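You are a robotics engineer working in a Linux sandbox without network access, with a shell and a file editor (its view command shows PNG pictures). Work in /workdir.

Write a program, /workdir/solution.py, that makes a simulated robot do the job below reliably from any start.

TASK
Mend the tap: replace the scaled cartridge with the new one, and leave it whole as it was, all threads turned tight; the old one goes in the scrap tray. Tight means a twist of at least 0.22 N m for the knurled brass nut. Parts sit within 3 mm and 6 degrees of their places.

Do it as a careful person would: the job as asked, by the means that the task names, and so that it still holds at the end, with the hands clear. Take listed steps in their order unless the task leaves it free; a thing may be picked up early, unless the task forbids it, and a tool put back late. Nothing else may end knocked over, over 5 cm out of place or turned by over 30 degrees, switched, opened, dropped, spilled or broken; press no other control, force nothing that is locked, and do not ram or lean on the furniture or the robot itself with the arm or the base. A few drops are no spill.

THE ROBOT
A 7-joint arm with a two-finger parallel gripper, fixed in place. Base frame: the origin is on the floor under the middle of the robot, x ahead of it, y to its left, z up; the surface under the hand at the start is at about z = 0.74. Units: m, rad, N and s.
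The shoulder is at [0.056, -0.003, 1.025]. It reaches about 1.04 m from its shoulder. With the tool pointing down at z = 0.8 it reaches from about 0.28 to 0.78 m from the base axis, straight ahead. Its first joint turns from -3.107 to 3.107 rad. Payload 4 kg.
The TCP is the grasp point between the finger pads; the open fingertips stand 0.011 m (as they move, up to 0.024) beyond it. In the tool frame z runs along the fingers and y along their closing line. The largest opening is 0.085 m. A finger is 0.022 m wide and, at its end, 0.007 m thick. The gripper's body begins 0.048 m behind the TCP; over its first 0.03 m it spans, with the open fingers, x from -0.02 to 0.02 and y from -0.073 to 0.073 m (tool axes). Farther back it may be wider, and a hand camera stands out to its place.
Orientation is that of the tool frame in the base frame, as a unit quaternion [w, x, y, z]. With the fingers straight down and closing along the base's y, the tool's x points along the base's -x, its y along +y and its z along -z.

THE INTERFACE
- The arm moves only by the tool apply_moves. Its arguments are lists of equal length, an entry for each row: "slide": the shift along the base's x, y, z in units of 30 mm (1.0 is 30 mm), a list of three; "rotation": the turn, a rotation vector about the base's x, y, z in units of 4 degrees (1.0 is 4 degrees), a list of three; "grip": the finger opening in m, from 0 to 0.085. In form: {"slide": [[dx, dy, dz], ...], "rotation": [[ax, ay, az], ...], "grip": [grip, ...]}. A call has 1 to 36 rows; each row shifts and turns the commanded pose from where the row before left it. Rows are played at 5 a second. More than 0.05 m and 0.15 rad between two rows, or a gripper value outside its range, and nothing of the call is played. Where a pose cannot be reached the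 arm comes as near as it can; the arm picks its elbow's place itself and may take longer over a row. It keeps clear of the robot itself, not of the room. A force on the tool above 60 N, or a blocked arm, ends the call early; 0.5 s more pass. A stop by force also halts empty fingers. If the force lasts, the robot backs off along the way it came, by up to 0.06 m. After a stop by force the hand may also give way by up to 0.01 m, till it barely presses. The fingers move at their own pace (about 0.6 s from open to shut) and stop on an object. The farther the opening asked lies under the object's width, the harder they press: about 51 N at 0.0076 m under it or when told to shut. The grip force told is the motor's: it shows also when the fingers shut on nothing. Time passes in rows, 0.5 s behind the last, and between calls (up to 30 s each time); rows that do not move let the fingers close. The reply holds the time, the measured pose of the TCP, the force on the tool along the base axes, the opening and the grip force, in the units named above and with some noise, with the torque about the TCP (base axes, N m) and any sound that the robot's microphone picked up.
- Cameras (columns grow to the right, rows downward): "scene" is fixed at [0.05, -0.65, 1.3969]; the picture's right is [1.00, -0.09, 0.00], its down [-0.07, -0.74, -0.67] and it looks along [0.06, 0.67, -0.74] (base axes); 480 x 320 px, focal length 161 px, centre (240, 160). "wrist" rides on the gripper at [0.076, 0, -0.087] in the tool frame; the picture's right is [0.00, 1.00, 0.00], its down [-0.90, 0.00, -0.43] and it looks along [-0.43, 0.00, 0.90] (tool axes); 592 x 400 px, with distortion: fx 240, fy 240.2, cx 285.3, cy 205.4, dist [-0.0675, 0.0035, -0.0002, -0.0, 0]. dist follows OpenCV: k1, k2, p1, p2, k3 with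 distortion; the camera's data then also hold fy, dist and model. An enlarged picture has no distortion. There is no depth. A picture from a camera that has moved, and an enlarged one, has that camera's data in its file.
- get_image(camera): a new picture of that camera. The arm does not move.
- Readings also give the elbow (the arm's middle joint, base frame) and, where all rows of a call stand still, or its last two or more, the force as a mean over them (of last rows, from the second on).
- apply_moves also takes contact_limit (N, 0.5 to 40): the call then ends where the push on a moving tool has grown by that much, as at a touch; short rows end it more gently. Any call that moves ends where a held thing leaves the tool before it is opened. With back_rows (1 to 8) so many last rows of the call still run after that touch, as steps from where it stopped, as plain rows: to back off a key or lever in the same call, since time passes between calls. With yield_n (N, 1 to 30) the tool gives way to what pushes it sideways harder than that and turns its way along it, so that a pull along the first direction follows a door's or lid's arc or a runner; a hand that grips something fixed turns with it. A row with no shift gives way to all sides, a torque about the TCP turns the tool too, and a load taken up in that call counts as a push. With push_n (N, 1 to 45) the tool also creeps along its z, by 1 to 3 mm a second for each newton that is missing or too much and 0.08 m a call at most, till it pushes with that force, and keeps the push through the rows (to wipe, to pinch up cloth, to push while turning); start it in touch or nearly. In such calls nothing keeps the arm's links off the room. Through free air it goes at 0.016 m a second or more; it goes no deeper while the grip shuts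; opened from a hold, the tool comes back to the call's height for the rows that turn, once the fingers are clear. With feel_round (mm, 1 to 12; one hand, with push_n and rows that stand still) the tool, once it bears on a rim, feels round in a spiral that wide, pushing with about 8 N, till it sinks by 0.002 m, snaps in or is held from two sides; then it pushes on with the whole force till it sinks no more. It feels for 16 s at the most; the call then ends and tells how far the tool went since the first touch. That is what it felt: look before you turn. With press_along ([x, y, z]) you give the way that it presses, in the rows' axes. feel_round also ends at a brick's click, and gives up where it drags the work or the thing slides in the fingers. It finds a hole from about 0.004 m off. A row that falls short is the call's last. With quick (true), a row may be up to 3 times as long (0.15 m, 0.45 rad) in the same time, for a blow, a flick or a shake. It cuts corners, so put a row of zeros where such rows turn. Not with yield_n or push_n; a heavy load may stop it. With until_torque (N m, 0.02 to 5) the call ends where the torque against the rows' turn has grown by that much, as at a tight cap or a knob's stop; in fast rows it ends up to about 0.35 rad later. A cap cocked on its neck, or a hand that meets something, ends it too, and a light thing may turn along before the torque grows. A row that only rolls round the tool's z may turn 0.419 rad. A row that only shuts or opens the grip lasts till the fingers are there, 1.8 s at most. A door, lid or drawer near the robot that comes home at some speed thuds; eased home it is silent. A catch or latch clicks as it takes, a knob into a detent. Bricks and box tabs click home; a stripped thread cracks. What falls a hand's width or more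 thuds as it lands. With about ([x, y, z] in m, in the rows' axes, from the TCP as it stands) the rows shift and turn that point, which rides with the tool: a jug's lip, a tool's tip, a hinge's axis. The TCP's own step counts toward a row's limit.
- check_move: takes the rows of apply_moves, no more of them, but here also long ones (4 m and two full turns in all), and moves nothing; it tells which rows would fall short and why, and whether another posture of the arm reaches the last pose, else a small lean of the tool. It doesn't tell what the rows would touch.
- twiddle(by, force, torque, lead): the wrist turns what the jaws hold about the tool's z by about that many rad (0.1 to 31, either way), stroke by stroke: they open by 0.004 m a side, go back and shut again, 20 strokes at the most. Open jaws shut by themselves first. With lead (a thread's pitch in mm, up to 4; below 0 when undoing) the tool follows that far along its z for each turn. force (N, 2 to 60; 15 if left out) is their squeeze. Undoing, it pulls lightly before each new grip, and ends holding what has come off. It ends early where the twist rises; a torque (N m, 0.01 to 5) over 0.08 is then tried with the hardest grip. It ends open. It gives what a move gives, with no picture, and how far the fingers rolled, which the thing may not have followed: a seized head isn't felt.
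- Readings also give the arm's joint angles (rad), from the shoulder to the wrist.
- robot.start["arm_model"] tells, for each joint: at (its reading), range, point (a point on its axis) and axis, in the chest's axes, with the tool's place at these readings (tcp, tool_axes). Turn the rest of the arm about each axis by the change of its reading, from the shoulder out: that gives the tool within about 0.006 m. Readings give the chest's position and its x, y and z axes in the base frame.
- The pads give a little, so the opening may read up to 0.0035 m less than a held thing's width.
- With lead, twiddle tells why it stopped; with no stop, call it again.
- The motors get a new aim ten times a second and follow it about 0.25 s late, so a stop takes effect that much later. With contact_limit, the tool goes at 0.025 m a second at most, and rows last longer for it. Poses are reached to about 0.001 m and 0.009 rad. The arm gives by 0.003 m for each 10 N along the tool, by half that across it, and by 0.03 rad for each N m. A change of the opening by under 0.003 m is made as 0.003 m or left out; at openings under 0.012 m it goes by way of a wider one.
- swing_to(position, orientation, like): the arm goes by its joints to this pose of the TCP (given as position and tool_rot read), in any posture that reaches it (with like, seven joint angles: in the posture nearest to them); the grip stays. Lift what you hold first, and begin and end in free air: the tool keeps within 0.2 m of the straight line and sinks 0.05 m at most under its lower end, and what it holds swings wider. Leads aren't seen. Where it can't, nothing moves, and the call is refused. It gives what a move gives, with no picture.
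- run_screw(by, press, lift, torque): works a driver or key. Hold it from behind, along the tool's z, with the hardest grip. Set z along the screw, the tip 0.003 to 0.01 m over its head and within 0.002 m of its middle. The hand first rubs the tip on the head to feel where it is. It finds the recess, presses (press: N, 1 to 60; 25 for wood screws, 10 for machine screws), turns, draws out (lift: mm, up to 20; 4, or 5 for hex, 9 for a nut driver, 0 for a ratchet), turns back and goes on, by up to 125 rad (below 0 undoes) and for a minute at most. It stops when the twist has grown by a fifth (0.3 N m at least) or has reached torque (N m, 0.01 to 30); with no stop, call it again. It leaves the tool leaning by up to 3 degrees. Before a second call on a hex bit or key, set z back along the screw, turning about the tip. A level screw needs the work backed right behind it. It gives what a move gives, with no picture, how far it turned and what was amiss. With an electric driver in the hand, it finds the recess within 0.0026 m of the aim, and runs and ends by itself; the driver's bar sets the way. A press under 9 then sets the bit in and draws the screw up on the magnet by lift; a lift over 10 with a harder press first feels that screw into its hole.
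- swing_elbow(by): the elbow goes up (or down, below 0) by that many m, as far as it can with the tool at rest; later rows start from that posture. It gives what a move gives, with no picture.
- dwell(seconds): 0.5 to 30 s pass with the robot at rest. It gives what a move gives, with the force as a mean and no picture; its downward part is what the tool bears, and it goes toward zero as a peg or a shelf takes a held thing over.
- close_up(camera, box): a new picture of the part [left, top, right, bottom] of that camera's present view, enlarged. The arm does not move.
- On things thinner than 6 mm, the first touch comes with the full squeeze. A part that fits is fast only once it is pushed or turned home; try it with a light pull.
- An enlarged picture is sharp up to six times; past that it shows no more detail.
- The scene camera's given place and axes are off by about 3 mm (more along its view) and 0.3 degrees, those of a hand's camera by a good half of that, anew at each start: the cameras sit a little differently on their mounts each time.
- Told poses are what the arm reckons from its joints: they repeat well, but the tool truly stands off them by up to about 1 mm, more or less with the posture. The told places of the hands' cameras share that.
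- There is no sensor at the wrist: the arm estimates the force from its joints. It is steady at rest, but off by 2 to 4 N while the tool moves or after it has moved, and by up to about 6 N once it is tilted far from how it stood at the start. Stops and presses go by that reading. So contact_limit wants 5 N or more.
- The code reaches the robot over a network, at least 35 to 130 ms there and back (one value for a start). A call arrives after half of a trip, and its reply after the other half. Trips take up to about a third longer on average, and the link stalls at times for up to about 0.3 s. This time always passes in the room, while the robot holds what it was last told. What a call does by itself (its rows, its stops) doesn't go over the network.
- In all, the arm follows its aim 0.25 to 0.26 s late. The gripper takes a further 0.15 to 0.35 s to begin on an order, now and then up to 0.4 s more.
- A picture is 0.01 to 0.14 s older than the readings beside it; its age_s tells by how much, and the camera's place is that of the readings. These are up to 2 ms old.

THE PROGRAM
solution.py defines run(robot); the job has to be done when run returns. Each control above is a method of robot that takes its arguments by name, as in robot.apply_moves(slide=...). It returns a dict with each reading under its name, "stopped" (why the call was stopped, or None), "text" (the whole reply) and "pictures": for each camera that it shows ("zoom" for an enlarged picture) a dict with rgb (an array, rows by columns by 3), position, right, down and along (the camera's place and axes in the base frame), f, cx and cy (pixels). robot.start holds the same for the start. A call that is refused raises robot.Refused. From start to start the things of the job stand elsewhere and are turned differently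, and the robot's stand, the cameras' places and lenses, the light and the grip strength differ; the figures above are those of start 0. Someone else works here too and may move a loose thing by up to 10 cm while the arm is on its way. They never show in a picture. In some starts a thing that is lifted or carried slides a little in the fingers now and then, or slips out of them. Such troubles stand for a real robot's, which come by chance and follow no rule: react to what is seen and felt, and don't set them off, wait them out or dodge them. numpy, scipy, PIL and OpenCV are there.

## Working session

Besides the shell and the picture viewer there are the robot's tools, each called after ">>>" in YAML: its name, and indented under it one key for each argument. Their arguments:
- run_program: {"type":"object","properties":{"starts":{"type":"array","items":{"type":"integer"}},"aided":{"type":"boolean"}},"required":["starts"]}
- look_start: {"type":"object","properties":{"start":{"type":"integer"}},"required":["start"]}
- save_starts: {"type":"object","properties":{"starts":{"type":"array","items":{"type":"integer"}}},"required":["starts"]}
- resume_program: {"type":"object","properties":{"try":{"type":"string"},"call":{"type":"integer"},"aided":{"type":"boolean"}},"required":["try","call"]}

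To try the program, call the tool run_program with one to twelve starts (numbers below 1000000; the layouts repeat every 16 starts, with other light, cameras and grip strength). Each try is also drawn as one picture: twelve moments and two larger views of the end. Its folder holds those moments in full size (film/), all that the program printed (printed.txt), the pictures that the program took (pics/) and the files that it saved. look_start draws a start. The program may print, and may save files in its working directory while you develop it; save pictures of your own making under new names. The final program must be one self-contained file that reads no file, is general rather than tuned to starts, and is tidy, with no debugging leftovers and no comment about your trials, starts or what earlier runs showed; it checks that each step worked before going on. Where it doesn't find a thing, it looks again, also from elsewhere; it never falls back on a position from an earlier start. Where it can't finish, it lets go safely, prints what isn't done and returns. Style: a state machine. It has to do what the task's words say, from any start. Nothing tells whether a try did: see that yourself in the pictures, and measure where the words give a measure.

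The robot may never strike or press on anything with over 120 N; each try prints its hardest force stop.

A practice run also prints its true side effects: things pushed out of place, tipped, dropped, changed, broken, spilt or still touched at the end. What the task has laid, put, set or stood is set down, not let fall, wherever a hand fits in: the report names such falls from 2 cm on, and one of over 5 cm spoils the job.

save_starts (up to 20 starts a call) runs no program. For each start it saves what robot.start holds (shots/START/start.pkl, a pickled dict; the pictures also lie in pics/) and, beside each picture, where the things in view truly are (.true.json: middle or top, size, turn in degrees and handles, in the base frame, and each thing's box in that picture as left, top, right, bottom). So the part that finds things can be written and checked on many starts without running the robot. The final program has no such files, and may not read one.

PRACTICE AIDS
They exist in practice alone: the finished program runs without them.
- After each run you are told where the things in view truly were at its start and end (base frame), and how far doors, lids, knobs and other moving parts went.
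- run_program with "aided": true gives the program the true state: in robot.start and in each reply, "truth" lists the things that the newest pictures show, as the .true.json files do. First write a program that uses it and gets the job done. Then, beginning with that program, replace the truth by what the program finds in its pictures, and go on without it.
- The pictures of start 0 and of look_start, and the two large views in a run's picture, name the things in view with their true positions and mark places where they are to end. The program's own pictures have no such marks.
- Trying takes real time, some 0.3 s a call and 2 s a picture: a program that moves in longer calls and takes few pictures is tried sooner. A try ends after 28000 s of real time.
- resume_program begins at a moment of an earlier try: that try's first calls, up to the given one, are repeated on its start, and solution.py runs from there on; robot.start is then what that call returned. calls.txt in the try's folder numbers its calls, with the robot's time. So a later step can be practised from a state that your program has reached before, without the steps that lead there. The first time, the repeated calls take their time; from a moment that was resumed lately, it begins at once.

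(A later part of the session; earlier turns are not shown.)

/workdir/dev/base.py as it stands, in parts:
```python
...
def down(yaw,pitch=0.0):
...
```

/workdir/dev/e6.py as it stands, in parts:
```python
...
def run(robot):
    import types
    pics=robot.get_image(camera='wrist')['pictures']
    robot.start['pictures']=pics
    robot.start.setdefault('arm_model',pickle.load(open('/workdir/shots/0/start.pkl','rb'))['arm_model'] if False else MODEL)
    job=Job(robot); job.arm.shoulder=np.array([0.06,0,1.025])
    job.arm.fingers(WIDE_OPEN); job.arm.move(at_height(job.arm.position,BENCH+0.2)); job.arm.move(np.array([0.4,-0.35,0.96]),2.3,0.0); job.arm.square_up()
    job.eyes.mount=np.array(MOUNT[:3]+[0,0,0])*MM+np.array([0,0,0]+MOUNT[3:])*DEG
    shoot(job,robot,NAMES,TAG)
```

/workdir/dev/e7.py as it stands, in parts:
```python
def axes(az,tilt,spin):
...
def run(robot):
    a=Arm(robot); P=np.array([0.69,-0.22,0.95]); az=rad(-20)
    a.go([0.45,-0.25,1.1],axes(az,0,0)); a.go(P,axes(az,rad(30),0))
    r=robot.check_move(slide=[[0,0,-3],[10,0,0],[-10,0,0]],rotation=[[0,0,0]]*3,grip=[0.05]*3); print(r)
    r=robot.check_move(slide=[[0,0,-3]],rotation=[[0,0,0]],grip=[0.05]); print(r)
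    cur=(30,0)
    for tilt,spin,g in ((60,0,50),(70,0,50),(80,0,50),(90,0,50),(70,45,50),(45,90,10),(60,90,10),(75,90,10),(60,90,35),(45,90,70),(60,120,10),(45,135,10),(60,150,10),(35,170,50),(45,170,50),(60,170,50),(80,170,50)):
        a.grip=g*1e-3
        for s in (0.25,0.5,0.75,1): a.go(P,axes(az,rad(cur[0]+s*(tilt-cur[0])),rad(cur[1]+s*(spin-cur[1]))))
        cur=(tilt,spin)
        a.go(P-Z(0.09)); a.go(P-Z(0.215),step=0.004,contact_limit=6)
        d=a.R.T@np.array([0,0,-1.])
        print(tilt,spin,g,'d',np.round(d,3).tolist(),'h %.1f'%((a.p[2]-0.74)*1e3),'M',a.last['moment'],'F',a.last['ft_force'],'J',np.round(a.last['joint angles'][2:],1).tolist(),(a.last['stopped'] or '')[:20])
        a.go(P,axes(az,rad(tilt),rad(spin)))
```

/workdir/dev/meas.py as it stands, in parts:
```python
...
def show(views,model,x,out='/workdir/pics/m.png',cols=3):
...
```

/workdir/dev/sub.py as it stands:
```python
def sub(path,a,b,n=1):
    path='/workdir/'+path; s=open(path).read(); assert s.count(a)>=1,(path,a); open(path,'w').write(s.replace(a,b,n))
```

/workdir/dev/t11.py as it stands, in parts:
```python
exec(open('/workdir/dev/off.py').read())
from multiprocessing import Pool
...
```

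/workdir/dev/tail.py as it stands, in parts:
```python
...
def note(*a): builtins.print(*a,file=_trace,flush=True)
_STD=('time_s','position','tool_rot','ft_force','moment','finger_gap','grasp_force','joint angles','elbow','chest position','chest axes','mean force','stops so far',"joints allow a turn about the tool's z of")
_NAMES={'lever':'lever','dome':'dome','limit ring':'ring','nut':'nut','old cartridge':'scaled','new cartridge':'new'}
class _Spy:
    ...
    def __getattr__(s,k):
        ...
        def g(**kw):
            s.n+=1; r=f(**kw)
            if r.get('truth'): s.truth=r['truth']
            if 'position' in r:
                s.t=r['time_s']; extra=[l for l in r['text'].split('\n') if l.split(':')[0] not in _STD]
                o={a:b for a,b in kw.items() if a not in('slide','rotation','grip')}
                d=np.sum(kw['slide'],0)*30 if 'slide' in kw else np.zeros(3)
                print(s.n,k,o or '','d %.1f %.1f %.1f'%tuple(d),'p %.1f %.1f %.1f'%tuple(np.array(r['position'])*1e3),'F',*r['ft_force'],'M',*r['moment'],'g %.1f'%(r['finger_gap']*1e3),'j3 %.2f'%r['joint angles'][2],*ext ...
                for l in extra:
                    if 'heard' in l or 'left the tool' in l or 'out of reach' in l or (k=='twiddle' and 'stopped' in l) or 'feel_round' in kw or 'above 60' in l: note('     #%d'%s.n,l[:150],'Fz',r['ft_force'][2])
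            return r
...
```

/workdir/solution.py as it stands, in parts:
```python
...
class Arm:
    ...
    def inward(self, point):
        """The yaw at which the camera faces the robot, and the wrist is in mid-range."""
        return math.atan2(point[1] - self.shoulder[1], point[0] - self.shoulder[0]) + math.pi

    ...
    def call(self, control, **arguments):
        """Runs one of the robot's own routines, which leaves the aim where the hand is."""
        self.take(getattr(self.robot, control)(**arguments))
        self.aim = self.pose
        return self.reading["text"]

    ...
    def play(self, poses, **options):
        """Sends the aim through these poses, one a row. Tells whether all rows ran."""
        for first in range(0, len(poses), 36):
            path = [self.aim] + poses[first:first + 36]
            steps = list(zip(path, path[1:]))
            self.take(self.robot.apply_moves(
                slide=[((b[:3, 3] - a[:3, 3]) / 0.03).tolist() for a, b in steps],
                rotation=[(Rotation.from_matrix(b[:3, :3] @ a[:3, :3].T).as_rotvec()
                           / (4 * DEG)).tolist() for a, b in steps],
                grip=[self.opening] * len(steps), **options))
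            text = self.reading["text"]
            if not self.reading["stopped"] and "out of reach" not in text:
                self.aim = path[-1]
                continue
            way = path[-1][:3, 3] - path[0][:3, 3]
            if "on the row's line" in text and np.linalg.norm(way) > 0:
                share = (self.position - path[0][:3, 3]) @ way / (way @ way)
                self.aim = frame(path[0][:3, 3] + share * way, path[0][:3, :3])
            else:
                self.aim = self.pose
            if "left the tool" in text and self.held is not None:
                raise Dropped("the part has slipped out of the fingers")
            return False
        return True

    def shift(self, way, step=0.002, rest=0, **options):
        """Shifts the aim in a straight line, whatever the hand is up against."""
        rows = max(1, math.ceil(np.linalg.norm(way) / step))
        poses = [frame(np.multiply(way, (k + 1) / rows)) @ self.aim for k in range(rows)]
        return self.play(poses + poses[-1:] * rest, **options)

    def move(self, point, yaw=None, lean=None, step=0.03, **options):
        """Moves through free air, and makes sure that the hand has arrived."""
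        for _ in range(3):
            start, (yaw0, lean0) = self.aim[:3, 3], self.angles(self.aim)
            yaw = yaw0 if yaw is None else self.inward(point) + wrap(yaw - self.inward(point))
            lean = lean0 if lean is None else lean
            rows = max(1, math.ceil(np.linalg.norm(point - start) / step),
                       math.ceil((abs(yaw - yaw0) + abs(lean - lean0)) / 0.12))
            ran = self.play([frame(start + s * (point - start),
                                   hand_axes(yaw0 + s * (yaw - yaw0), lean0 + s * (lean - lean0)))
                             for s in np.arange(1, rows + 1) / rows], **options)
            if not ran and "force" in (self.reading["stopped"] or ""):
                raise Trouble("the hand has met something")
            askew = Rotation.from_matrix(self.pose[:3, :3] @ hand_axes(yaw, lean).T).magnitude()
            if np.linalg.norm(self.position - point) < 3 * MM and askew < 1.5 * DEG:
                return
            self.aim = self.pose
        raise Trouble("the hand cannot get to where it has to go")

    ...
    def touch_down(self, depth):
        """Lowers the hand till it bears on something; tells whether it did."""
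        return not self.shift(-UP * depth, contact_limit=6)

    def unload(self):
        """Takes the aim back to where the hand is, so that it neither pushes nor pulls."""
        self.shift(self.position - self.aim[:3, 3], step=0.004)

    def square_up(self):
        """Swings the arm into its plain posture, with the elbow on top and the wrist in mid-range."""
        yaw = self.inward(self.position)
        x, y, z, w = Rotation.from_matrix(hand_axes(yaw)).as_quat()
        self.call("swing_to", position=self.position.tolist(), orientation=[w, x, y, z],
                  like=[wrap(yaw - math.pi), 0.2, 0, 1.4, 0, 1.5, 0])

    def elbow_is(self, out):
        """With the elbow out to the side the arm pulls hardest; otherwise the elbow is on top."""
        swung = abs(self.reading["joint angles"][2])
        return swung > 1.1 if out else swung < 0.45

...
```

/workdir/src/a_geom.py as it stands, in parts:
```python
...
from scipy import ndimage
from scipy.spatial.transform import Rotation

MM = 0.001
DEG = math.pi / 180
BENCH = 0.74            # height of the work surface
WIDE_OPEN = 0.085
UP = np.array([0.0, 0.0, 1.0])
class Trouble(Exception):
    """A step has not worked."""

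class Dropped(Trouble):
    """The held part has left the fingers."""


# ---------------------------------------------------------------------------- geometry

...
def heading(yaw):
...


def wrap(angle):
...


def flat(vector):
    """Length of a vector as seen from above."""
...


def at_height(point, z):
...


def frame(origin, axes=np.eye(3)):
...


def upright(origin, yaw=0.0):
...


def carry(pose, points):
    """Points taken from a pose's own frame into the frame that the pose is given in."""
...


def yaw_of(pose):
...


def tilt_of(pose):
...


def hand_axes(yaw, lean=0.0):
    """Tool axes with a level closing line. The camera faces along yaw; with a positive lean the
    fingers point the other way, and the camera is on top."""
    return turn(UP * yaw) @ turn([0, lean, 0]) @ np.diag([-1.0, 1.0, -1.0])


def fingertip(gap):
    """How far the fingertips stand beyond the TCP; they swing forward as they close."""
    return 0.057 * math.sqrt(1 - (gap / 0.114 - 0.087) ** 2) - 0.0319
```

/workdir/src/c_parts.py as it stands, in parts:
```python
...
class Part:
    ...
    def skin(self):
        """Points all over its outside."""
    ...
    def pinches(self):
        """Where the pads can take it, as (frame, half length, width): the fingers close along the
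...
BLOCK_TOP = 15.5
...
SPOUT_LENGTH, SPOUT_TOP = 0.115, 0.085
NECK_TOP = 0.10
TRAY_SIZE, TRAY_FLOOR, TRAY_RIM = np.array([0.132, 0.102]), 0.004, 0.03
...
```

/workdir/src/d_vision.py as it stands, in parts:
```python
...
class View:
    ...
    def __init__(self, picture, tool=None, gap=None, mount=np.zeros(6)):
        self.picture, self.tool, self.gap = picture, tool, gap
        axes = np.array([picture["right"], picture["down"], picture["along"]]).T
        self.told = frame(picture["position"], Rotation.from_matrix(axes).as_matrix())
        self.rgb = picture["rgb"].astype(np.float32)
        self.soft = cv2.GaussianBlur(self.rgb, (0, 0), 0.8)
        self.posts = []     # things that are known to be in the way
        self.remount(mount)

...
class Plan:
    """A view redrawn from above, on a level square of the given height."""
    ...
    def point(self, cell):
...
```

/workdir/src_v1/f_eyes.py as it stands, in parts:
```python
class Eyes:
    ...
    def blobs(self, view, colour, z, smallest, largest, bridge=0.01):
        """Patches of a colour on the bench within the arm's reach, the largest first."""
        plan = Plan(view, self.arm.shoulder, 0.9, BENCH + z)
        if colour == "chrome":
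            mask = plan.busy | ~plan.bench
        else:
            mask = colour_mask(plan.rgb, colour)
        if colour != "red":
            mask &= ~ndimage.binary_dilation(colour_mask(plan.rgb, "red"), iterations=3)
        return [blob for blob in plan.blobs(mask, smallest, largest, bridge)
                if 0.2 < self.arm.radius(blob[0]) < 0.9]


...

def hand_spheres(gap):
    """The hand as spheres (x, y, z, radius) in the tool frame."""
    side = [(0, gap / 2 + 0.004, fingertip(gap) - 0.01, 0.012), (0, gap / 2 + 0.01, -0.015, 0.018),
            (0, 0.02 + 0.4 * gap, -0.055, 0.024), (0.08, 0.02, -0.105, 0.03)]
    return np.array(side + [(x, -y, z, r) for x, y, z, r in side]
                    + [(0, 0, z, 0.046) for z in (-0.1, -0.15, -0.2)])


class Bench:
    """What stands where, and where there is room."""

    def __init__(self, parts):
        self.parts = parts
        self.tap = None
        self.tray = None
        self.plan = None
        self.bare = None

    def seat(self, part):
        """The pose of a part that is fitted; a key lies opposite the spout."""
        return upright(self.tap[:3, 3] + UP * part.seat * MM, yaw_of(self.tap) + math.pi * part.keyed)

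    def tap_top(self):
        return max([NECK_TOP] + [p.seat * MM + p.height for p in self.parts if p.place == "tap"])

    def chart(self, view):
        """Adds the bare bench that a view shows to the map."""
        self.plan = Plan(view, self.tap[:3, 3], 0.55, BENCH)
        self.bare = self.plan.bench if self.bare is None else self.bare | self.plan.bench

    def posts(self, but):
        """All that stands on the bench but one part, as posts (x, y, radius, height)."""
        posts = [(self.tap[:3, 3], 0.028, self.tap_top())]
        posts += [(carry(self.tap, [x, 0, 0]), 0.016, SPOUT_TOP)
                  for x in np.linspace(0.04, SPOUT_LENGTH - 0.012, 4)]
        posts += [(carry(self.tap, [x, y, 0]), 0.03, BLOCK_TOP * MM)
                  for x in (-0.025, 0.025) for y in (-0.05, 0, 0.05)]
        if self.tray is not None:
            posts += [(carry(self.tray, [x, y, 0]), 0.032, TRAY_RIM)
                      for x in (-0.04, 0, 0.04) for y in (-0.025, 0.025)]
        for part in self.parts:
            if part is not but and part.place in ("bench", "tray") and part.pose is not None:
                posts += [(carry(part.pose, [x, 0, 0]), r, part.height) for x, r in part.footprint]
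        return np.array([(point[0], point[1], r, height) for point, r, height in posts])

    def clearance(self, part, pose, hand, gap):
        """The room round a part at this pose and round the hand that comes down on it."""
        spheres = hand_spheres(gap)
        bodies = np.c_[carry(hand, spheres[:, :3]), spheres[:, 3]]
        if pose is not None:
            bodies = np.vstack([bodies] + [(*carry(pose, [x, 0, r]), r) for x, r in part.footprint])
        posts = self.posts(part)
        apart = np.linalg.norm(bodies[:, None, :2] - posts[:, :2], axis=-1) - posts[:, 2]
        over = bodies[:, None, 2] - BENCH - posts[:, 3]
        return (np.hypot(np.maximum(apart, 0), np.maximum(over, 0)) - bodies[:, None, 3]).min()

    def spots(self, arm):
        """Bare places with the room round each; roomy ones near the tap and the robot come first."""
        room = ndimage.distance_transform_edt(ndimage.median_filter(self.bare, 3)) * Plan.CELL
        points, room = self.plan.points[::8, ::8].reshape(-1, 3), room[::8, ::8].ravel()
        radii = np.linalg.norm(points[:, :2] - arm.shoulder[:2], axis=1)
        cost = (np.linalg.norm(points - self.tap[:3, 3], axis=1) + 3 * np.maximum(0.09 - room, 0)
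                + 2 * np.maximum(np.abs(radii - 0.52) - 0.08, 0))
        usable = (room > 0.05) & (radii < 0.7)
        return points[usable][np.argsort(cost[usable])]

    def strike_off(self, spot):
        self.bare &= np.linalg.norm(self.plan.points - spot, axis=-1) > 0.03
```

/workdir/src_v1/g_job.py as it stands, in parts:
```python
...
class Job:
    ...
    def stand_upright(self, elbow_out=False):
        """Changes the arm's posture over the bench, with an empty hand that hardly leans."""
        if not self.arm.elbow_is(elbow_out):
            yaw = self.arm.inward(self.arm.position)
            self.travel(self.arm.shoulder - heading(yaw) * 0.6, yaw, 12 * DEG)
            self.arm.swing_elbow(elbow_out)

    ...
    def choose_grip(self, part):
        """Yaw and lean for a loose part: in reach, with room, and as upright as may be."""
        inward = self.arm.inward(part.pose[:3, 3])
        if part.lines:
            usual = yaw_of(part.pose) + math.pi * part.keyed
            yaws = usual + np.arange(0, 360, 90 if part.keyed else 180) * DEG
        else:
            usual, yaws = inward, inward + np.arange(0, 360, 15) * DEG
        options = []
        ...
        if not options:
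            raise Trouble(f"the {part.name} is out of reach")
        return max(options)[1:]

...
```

```bash
cd /workdir && python3 - <<'E'
import sys,re; sys.path.insert(0,'dev')
from sub import sub
f='src/a_geom.py'
s=open(f).read()
a=s.index('def hand_axes'); b=s.index('def fingertip')
s=s[:a]+'''def shifted(pose, way):
    return frame(way) @ pose


def hand_axes(yaw, lean=0.0, roll=0.0):
    """Tool axes. The camera faces along yaw; with a positive lean the fingers point the other way,
    and the camera is on top. Without roll the closing line is level."""
    return Rotation.from_euler("ZXY", [yaw, roll, lean]).as_matrix() @ np.diag([-1.0, 1.0, -1.0])


def hand_angles(pose):
    """Yaw, lean and roll of the hand at this pose."""
    return np.array([math.atan2(-pose[0, 1], pose[1, 1]), math.atan2(pose[2, 0], -pose[2, 2]),
                     math.asin(np.clip(pose[2, 1], -1, 1))])


def hand_at(point, *angles):
    return frame(point, hand_axes(*angles))


def lean_of(hand):
    """How far the fingers point off straight down."""
    return math.pi - tilt_of(hand)


'''+s[b:]
open(f,'w').write(s)
E
cat > src/b_arm.py <<'E'


# ---------------------------------------------------------------------------- the arm

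SQUEEZE = 0.009         # under a part's width: the full grip, but no snap if the part slips
PAD_GIVE = 0.0035


class Arm:
    """Moves the hand from pose to pose, and keeps track of its aim and of what it holds."""

    def __init__(self, robot):
        self.robot = robot
        self.reading = robot.start
        self.opening = WIDE_OPEN
        self.sounds = ""
        self.held = None    # pose of the held part in the tool frame
        self.width = 0.0    # and its width between the pads
        model = robot.start["arm_model"]
        joints = np.array(model["point"]) + robot.start["chest position"]
        self.shoulder = at_height(joints[0], joints[1][2])
        self.upper, self.fore = (np.linalg.norm(joints[k + 2] - joints[k]) for k in (1, 3))
        self.span = self.upper + self.fore - 0.008
        self.hand_length = np.linalg.norm(np.subtract(model["tcp"], model["point"][5]))
        self.aim = self.pose

    @property
    def pose(self):
        w, x, y, z = self.reading["tool_rot"]
        return frame(self.reading["position"], Rotation.from_quat([x, y, z, w]).as_matrix())

    @property
    def position(self):
        return np.array(self.reading["position"])

    @property
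    def force(self):
        return np.array(self.reading["ft_force"])

    @property
    def gap(self):
        return self.reading["finger_gap"]

    @property
    def holds(self):
        return self.held is not None and self.gap > self.width - PAD_GIVE

    def inward(self, point):
        """The yaw at which the camera faces the robot, and the wrist is in mid-range."""
        return math.atan2(point[1] - self.shoulder[1], point[0] - self.shoulder[0]) + math.pi

    def radius(self, point):
        return flat(np.asarray(point)[:2] - self.shoulder[:2])

    def wrist(self, hand):
        """Where the wrist is, from the shoulder."""
        return carry(hand, -UP * self.hand_length) - self.shoulder

    def reaches(self, hand):
        """Whether the arm gets the hand to this pose, with its elbow on top."""
        wrist = self.wrist(hand)
        way = np.linalg.norm(wrist)
        if not 0.32 < way < self.span or flat(wrist) < 0.22:
            return False
        slope = (math.asin(wrist[2] / way)
                 - math.acos((way ** 2 + self.fore ** 2 - self.upper ** 2) / (2 * way * self.fore)))
        forearm = at_height(wrist / flat(wrist) * math.cos(slope), math.sin(slope))
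        twist = wrap(hand_angles(hand)[0] - self.inward(hand[:3, 3]))
        return forearm @ hand[:3, 2] > math.cos(112 * DEG) and abs(twist) < 160 * DEG

    def drawn_in(self, hand):
        """The pose, brought as far towards the robot as the arm's length asks."""
        wrist = self.wrist(hand)
        beyond = flat(wrist) - math.sqrt(self.span ** 2 - wrist[2] ** 2)
        return shifted(hand, at_height(wrist, 0) / flat(wrist) * -max(beyond, 0))

    def call(self, control, **arguments):
        """Runs one of the robot's own routines, which leaves the aim where the hand is."""
        self.take(getattr(self.robot, control)(**arguments))
        self.aim = self.pose
        return self.reading["text"]

    def take(self, reading):
        self.reading = reading
        self.sounds += "".join(s for s in reading["text"].splitlines() if s.startswith("heard"))

    def rows(self, path):
        steps = list(zip(path, path[1:]))
        return dict(slide=[((b[:3, 3] - a[:3, 3]) / 0.03).tolist() for a, b in steps],
                    rotation=[(Rotation.from_matrix(b[:3, :3] @ a[:3, :3].T).as_rotvec()
                               / (4 * DEG)).tolist() for a, b in steps],
                    grip=[self.opening] * len(steps))

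    def play(self, poses, **options):
        """Sends the aim through these poses, one a row. Tells whether all rows ran."""
        for first in range(0, len(poses), 36):
            path = [self.aim] + poses[first:first + 36]
            self.take(self.robot.apply_moves(**self.rows(path), **options))
            text = self.reading["text"]
            if not self.reading["stopped"] and "out of reach" not in text:
                self.aim = path[-1]
                continue
            way = path[-1][:3, 3] - path[0][:3, 3]
            if "on the row's line" in text and np.linalg.norm(way) > 0:
                share = (self.position - path[0][:3, 3]) @ way / (way @ way)
                self.aim = shifted(path[0], share * way)
            else:
                self.aim = self.pose
            if "left the tool" in text and self.held is not None:
                raise Trouble("the part has slipped out of the fingers")
            return False
        return True

    def way(self, start, end, step, swing=0.12):
        """Poses from one to another, in a straight line and without winding the wrist up."""
        joints = self.reading["joint angles"]
        wound = joints[6] + joints[4] * math.cos(joints[5]) if start is self.aim else 0.0
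        first, last = hand_angles(start), hand_angles(end)
        for angles, pose, twist in ((first, start, wound), (last, end, 0.0)):
            middle = self.inward(pose[:3, 3]) + twist
            angles[0] = middle + wrap(angles[0] - middle)
        line = end[:3, 3] - start[:3, 3]
        rows = math.ceil(max(1, np.linalg.norm(line) / step, np.abs(last - first).sum() / swing))
        return [hand_at(start[:3, 3] + share * line, *(first + share * (last - first)))
                for share in np.arange(1, rows + 1) / rows]

    def gets_through(self, poses):
        """Whether the arm, from how it stands, can go through these poses one after the other."""
        path = [self.aim]
        for pose in poses:
            path += self.way(path[-1], pose, 0.12, 0.4)
        return len(path) < 38 and "every row is in reach" in self.robot.check_move(**self.rows(path))["text"]

    def move(self, hand, step=0.03, **options):
        """Moves through free air, and makes sure that the hand has arrived."""
        for _ in range(3):
            ran = self.play(self.way(self.aim, hand, step), **options)
            if not ran and "force" in (self.reading["stopped"] or ""):
                raise Trouble("the hand has met something")
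            askew = Rotation.from_matrix(self.pose[:3, :3] @ hand[:3, :3].T).magnitude()
            if np.linalg.norm(self.position - hand[:3, 3]) < 3 * MM and askew < 1.5 * DEG:
                return
            self.aim = self.pose
        raise Trouble("the hand cannot get to where it has to go")

    def shift(self, way, step=0.002, rest=0, **options):
        """Shifts the aim in a straight line, whatever the hand is up against."""
        rows = max(1, math.ceil(np.linalg.norm(way) / step))
        poses = [shifted(self.aim, np.multiply(way, (k + 1) / rows)) for k in range(rows)]
        return self.play(poses + poses[-1:] * rest, **options)

    def fingers(self, opening):
        self.opening = min(opening, WIDE_OPEN)
        self.shift(np.zeros(3), rest=1)

    def grasp(self, pose, width):
        """Shuts the fingers on a part at this pose; their opening tells whether they have it."""
        self.fingers(max(0.0, width - SQUEEZE))
        if abs(self.gap - width) < PAD_GIVE:
            self.held, self.width = np.linalg.inv(self.pose) @ pose, width
        return self.holds

    def touch_down(self, depth):
        """Lowers the hand till it bears on something; tells whether it did."""
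        return not self.shift(-UP * depth, contact_limit=6)

    def unload(self):
        """Takes the aim back to where the hand is, so that it neither pushes nor pulls."""
        self.shift(self.position - self.aim[:3, 3], step=0.004)

    def square_up(self):
        """Swings the arm into its plain posture, with the elbow on top and the wrist in mid-range."""
        yaw = self.inward(self.position)
        x, y, z, w = Rotation.from_matrix(hand_axes(yaw)).as_quat()
        self.call("swing_to", position=self.position.tolist(), orientation=[w, x, y, z],
                  like=[wrap(yaw - math.pi), 0.2, 0, 1.4, 0, 1.5, 0])

    def elbow_is(self, out):
        """With the elbow out to the side the arm pulls hardest; otherwise the elbow is on top."""
        swung = abs(self.reading["joint angles"][2])
        return swung > 1.1 if out else swung < 0.45

    def swing_elbow(self, out):
        for _ in range(8):
            if not self.elbow_is(out):
                self.call("swing_elbow", by=-0.035 if out else 0.3)
E
python3 - <<'E'
import sys,re; sys.path.insert(0,'/workdir/dev')
from sub import sub
sub('src/a_geom.py','''class Dropped(Trouble):
    """The held part has left the fingers."""


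''','')
f='/workdir/src/f_eyes.py'
s=open(f).read()
s=s.replace("Plan(view, self.arm.shoulder, 0.9, BENCH + z)","Plan(view, self.arm.shoulder, 1.05, BENCH + z)").replace("self.arm.radius(blob[0]) < 0.9]","self.arm.radius(blob[0]) < 1.0]")
s=s[:s.index('def hand_spheres')]+'''class Bench:
    """What stands where, and where there is room."""

    def __init__(self, parts, arm):
        self.parts, self.arm = parts, arm
        self.tap = None
        self.tray = None
        self.plan = None
        self.bare = None    # cells of the plan that show the bench top
        self.clear = None   # distance from each cell to the clutter at the bench's far side
        self.used = []      # spots at which parts have been set down

    def seat(self, part):
        """The pose of a part that is fitted; a key lies opposite the spout."""
        return upright(self.tap[:3, 3] + UP * part.seat * MM, yaw_of(self.tap) + math.pi * part.keyed)

    def seats(self, part, pose):
        """Whether a part at this pose sits in its place on the tap."""
        off = np.linalg.inv(self.seat(part)) @ pose
        return (flat(off[:3, 3]) < 5 * MM and abs(off[2, 3]) < 8 * MM and tilt_of(off) < 12 * DEG
                and (not part.handle or abs(yaw_of(off)) < 15 * DEG))

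    def in_tray(self, point):
        return (np.abs(carry(np.linalg.inv(self.tray), point)[:2]) < TRAY_SIZE / 2).all()

    def tap_top(self):
        return BENCH + max([NECK_TOP] + [p.seat * MM + p.height for p in self.parts if p.place == "tap"])

    def chart(self, views):
        """Maps the bare bench that these views show."""
        plans = [Plan(view, self.tap[:3, 3], 0.6, BENCH) for view in views]
        self.plan = plans[0]
        self.bare = ndimage.median_filter(np.any([plan.bench for plan in plans], axis=0), 3)
        near = np.linalg.norm(self.plan.points[..., :2] - self.arm.shoulder[:2], axis=-1) < 0.45
        free = ndimage.binary_fill_holes(ndimage.binary_opening(self.bare, iterations=4) | near)
        self.clear = ndimage.distance_transform_edt(free) * Plan.CELL

    def posts(self, but=None):
        """The tap and the parts, as upright posts (x, y, radius, top)."""
        posts = [(*self.tap[:2, 3], 0.026, BENCH + NECK_TOP - 0.012),
                 (*self.tap[:2, 3], 0.022, BENCH + NECK_TOP)]
        posts += [(*carry(self.tap, [x, 0, 0])[:2], 0.016, BENCH + SPOUT_TOP)
                  for x in np.linspace(0.035, SPOUT_LENGTH - 0.012, 5)]
        for part in self.parts:
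            if part is not but and part.place == "tap":
                posts += list(part.posts(self.seat(part)))
            elif part is not but and part.place in ("bench", "tray") and part.pose is not None:
                posts += list(part.posts(part.pose))
        return np.array(posts)

    def boxes(self):
        """The block, its clamp plate and the tray's floor and walls: (pose, half sizes, top)."""
        a, b = TRAY_SIZE / 2 - 0.004
        walls = [((s * a, 0, 0), (0.004, b)) for s in (-1, 1)] + [((0, s * b, 0), (a, 0.004)) for s in (-1, 1)]
        return ([(self.tap, (0.05, 0.075), BLOCK_TOP * MM), (self.tap, (0.03, 0.11), 0.004),
                 (self.tray, (a, b), TRAY_FLOOR)]
                + [(self.tray @ frame(middle), half, TRAY_RIM) for middle, half in walls])

    def room(self, centres, radii, but):
        """The least distance from each set of spheres to what stands on the bench, but one part."""
        def distance(apart, top):
            return np.hypot(np.maximum(apart, 0), np.maximum(centres[..., 2] - top, 0))

        least = np.inf
        for x, y, radius, top in self.posts(but):
            apart = np.hypot(centres[..., 0] - x, centres[..., 1] - y) - radius
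            least = np.minimum(least, distance(apart, top))
        for pose, half, top in self.boxes():
            apart = np.maximum(np.abs(carry(np.linalg.inv(pose), centres)[..., :2]) - half, 0)
            least = np.minimum(least, distance(np.linalg.norm(apart, axis=-1), BENCH + top))
        return (least - radii).min(axis=-1)

    def room_from_clutter(self, centres, radii):
        cells = np.rint((centres - self.plan.corner)[..., :2] / Plan.CELL).astype(int)
        column, row = np.moveaxis(np.clip(cells, 0, len(self.clear) - 1), -1, 0)
        return (self.clear[row, column] - radii).min(axis=-1)

    def spots(self):
        """Bare places not used so far; roomy ones near the tap and the robot come first."""
        room = ndimage.distance_transform_edt(self.bare)[::8, ::8].ravel() * Plan.CELL
        points = self.plan.points[::8, ::8].reshape(-1, 3)
        for spot in self.used:
            room = np.minimum(room, np.linalg.norm(points - spot, axis=1) - 0.03)
        radii = np.linalg.norm(points[:, :2] - self.arm.shoulder[:2], axis=1)
        cost = (np.linalg.norm(points - self.tap[:3, 3], axis=1) + 3 * np.maximum(0.09 - room, 0)
                + 2 * np.maximum(np.abs(radii - 0.52) - 0.08, 0))
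        usable = (room > 0.05) & (radii < 0.7)
        return points[usable][np.argsort(cost[usable])]
'''
open(f,'w').write(s)
E
cat > src/f_grips.py <<'E'


# ---------------------------------------------------------------------------- grips

PLAY = 0.02             # how much wider than a fallen part the fingers open
RELEASE = 0.01          # and how much wider to let it go
PAD_MIDDLE = 0.009      # from the fingertip


def hand_spheres(*gaps):
    """The hand at these openings as spheres in the tool frame: their centres and their radii."""
    half = [(0.078, 0.008, -0.094, 0.019)]
    for gap in np.minimum(gaps, WIDE_OPEN):
        y, tip = gap / 2, fingertip(gap)
        half += [(x, y + out, tip, 0) for x in (-0.011, 0, 0.011) for out in (0, 0.007)]
        half += [(x, y + 0.005, tip - 0.016, 0.005) for x in (-0.006, 0.006)]
        half += [(0, y + 0.012, tip - 0.032, 0.012), (0, y + 0.014, tip - 0.052, 0.016),
                 (0, 0.044 + 0.08 * gap, -0.075, 0.022)]
    spheres = np.array(half + [(x, -y, z, r) for x, y, z, r in half] + [(0, 0, -0.097, 0.052)]
                       + [(0, 0, z, 0.048) for z in (-0.15, -0.2, -0.25, -0.31)])
    return spheres[:, :3], spheres[:, 3]


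def carry_each(poses, points):
    return points @ poses[:, :3, :3].transpose(0, 2, 1) + poses[:, None, :3, 3]


def plain_grip(part, pose, yaw, lean=0.0):
    """The hand's pose that holds an upright part in the usual way."""
    tips = (pose[:3, 3] + UP * (part.hold * MM + 0.011 * abs(math.sin(lean)))
            - heading(yaw) * 0.0095 * math.sin(lean))
    return hand_at(tips, yaw, lean) @ frame(-UP * fingertip(part.width * MM))


def grips_along(half, width):
    """The hand's poses all round a pinch, and how much of its line of touch each has on the pads."""
    hands, covers = [], []
    for swing, offset in itertools.product(np.arange(0, 360, 5) * DEG,
                                           np.arange(-half - 0.009, half + 0.01, 0.003)):
        line = np.linspace(-half, half, 20) - offset
        across, ahead = line * math.sin(swing), PAD_MIDDLE + line * math.cos(swing)
        cover = 2 * half * np.mean((np.abs(across) < 0.0105) & (ahead > 0.001) & (ahead < 0.035))
        if cover > 0.005:
            hands.append(hand_at(UP * offset, 0, swing) @ frame(UP * (PAD_MIDDLE - fingertip(width))))
            covers.append(cover)
    return np.array(hands), np.array(covers)


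def nearest_upright(part, hands, width):
    """For each hand pose (in the part's frame): which way is up in the part's frame when it is set
    down as upright as the hand's bulk allows."""
    centres, radii = hand_spheres(width, width + RELEASE)
    tilts = np.arange(0, 181, 3)[:, None] * DEG
    back = -hands[:, :3, 2] * [1, 1, 0] + [1e-9, 0, 0]
    ups = np.cos(tilts) * UP + np.sin(tilts) * (back / np.linalg.norm(back, axis=1)[:, None])[:, None]
    hand_low = (ups @ carry_each(hands, centres).transpose(0, 2, 1) - radii).min(axis=-1)
    part_low = (ups @ part.skin.T).min(axis=-1)
    return ups[np.arange(len(ups)), np.where(hand_low > part_low + 3 * MM, 1 - tilts.T / 9, 0).argmax(1)]


def fallen_grips(part, bench):
    """Grips on a part that lies anyhow, as (hand pose, width). First come those that have room,
    hold it well, and can set it down nearest to upright."""
    options = []
    for pinch, half, width in part.pinches():
        hands, covers = grips_along(half, width)
        hands = pinch @ hands
        centres, radii = hand_spheres(width, width + PLAY)
        placed = carry_each(part.pose @ hands, centres)
        floor = (placed[..., 2] - radii).min(axis=1) - BENCH
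        keep = (floor > 1.5 * MM) & ((part.pose @ hands)[:, 2, 2] < -0.15)
        hands, covers, placed, floor = hands[keep], covers[keep], placed[keep], floor[keep]
        body = radii > 0.013
        own = np.array([(cdist(each, part.skin).min(axis=1) - radii[body]).min()
                        for each in carry_each(hands, centres[body])])
        room = bench.room(placed, radii, part)
        ups = nearest_upright(part, hands, width)
        leans = np.arccos(np.clip([-(part.pose @ hands)[:, 2, 2], -(ups * hands[:, :3, 2]).sum(1)], -1, 1))
        merits = (np.minimum(covers / 0.012, 1) + np.minimum(room / 0.008, 1.5)
                  + np.minimum(floor / 0.01, 0.5) + np.minimum(bench.room_from_clutter(placed, radii) / 0.03, 0)
                  - np.arccos(ups[:, 2]) / (25 * DEG) - 0.3 * (leans ** 2).sum(axis=0))
        options += [(merit, part.pose @ hand, width)
                    for merit, hand, free in zip(merits, hands, (room > MM) & (own > MM)) if free]
    return [option[1:] for option in sorted(options, key=lambda option: -option[0])]
E
sed -i 's/^from scipy.spatial.transform import Rotation/from scipy.spatial.distance import cdist\nfrom scipy.spatial.transform import Rotation/' src/a_geom.py; ls src
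```

```text
a_geom.py
b_arm.py
c_parts.py
d_vision.py
e_find.py
f_eyes.py
f_grips.py
g_job.py
```

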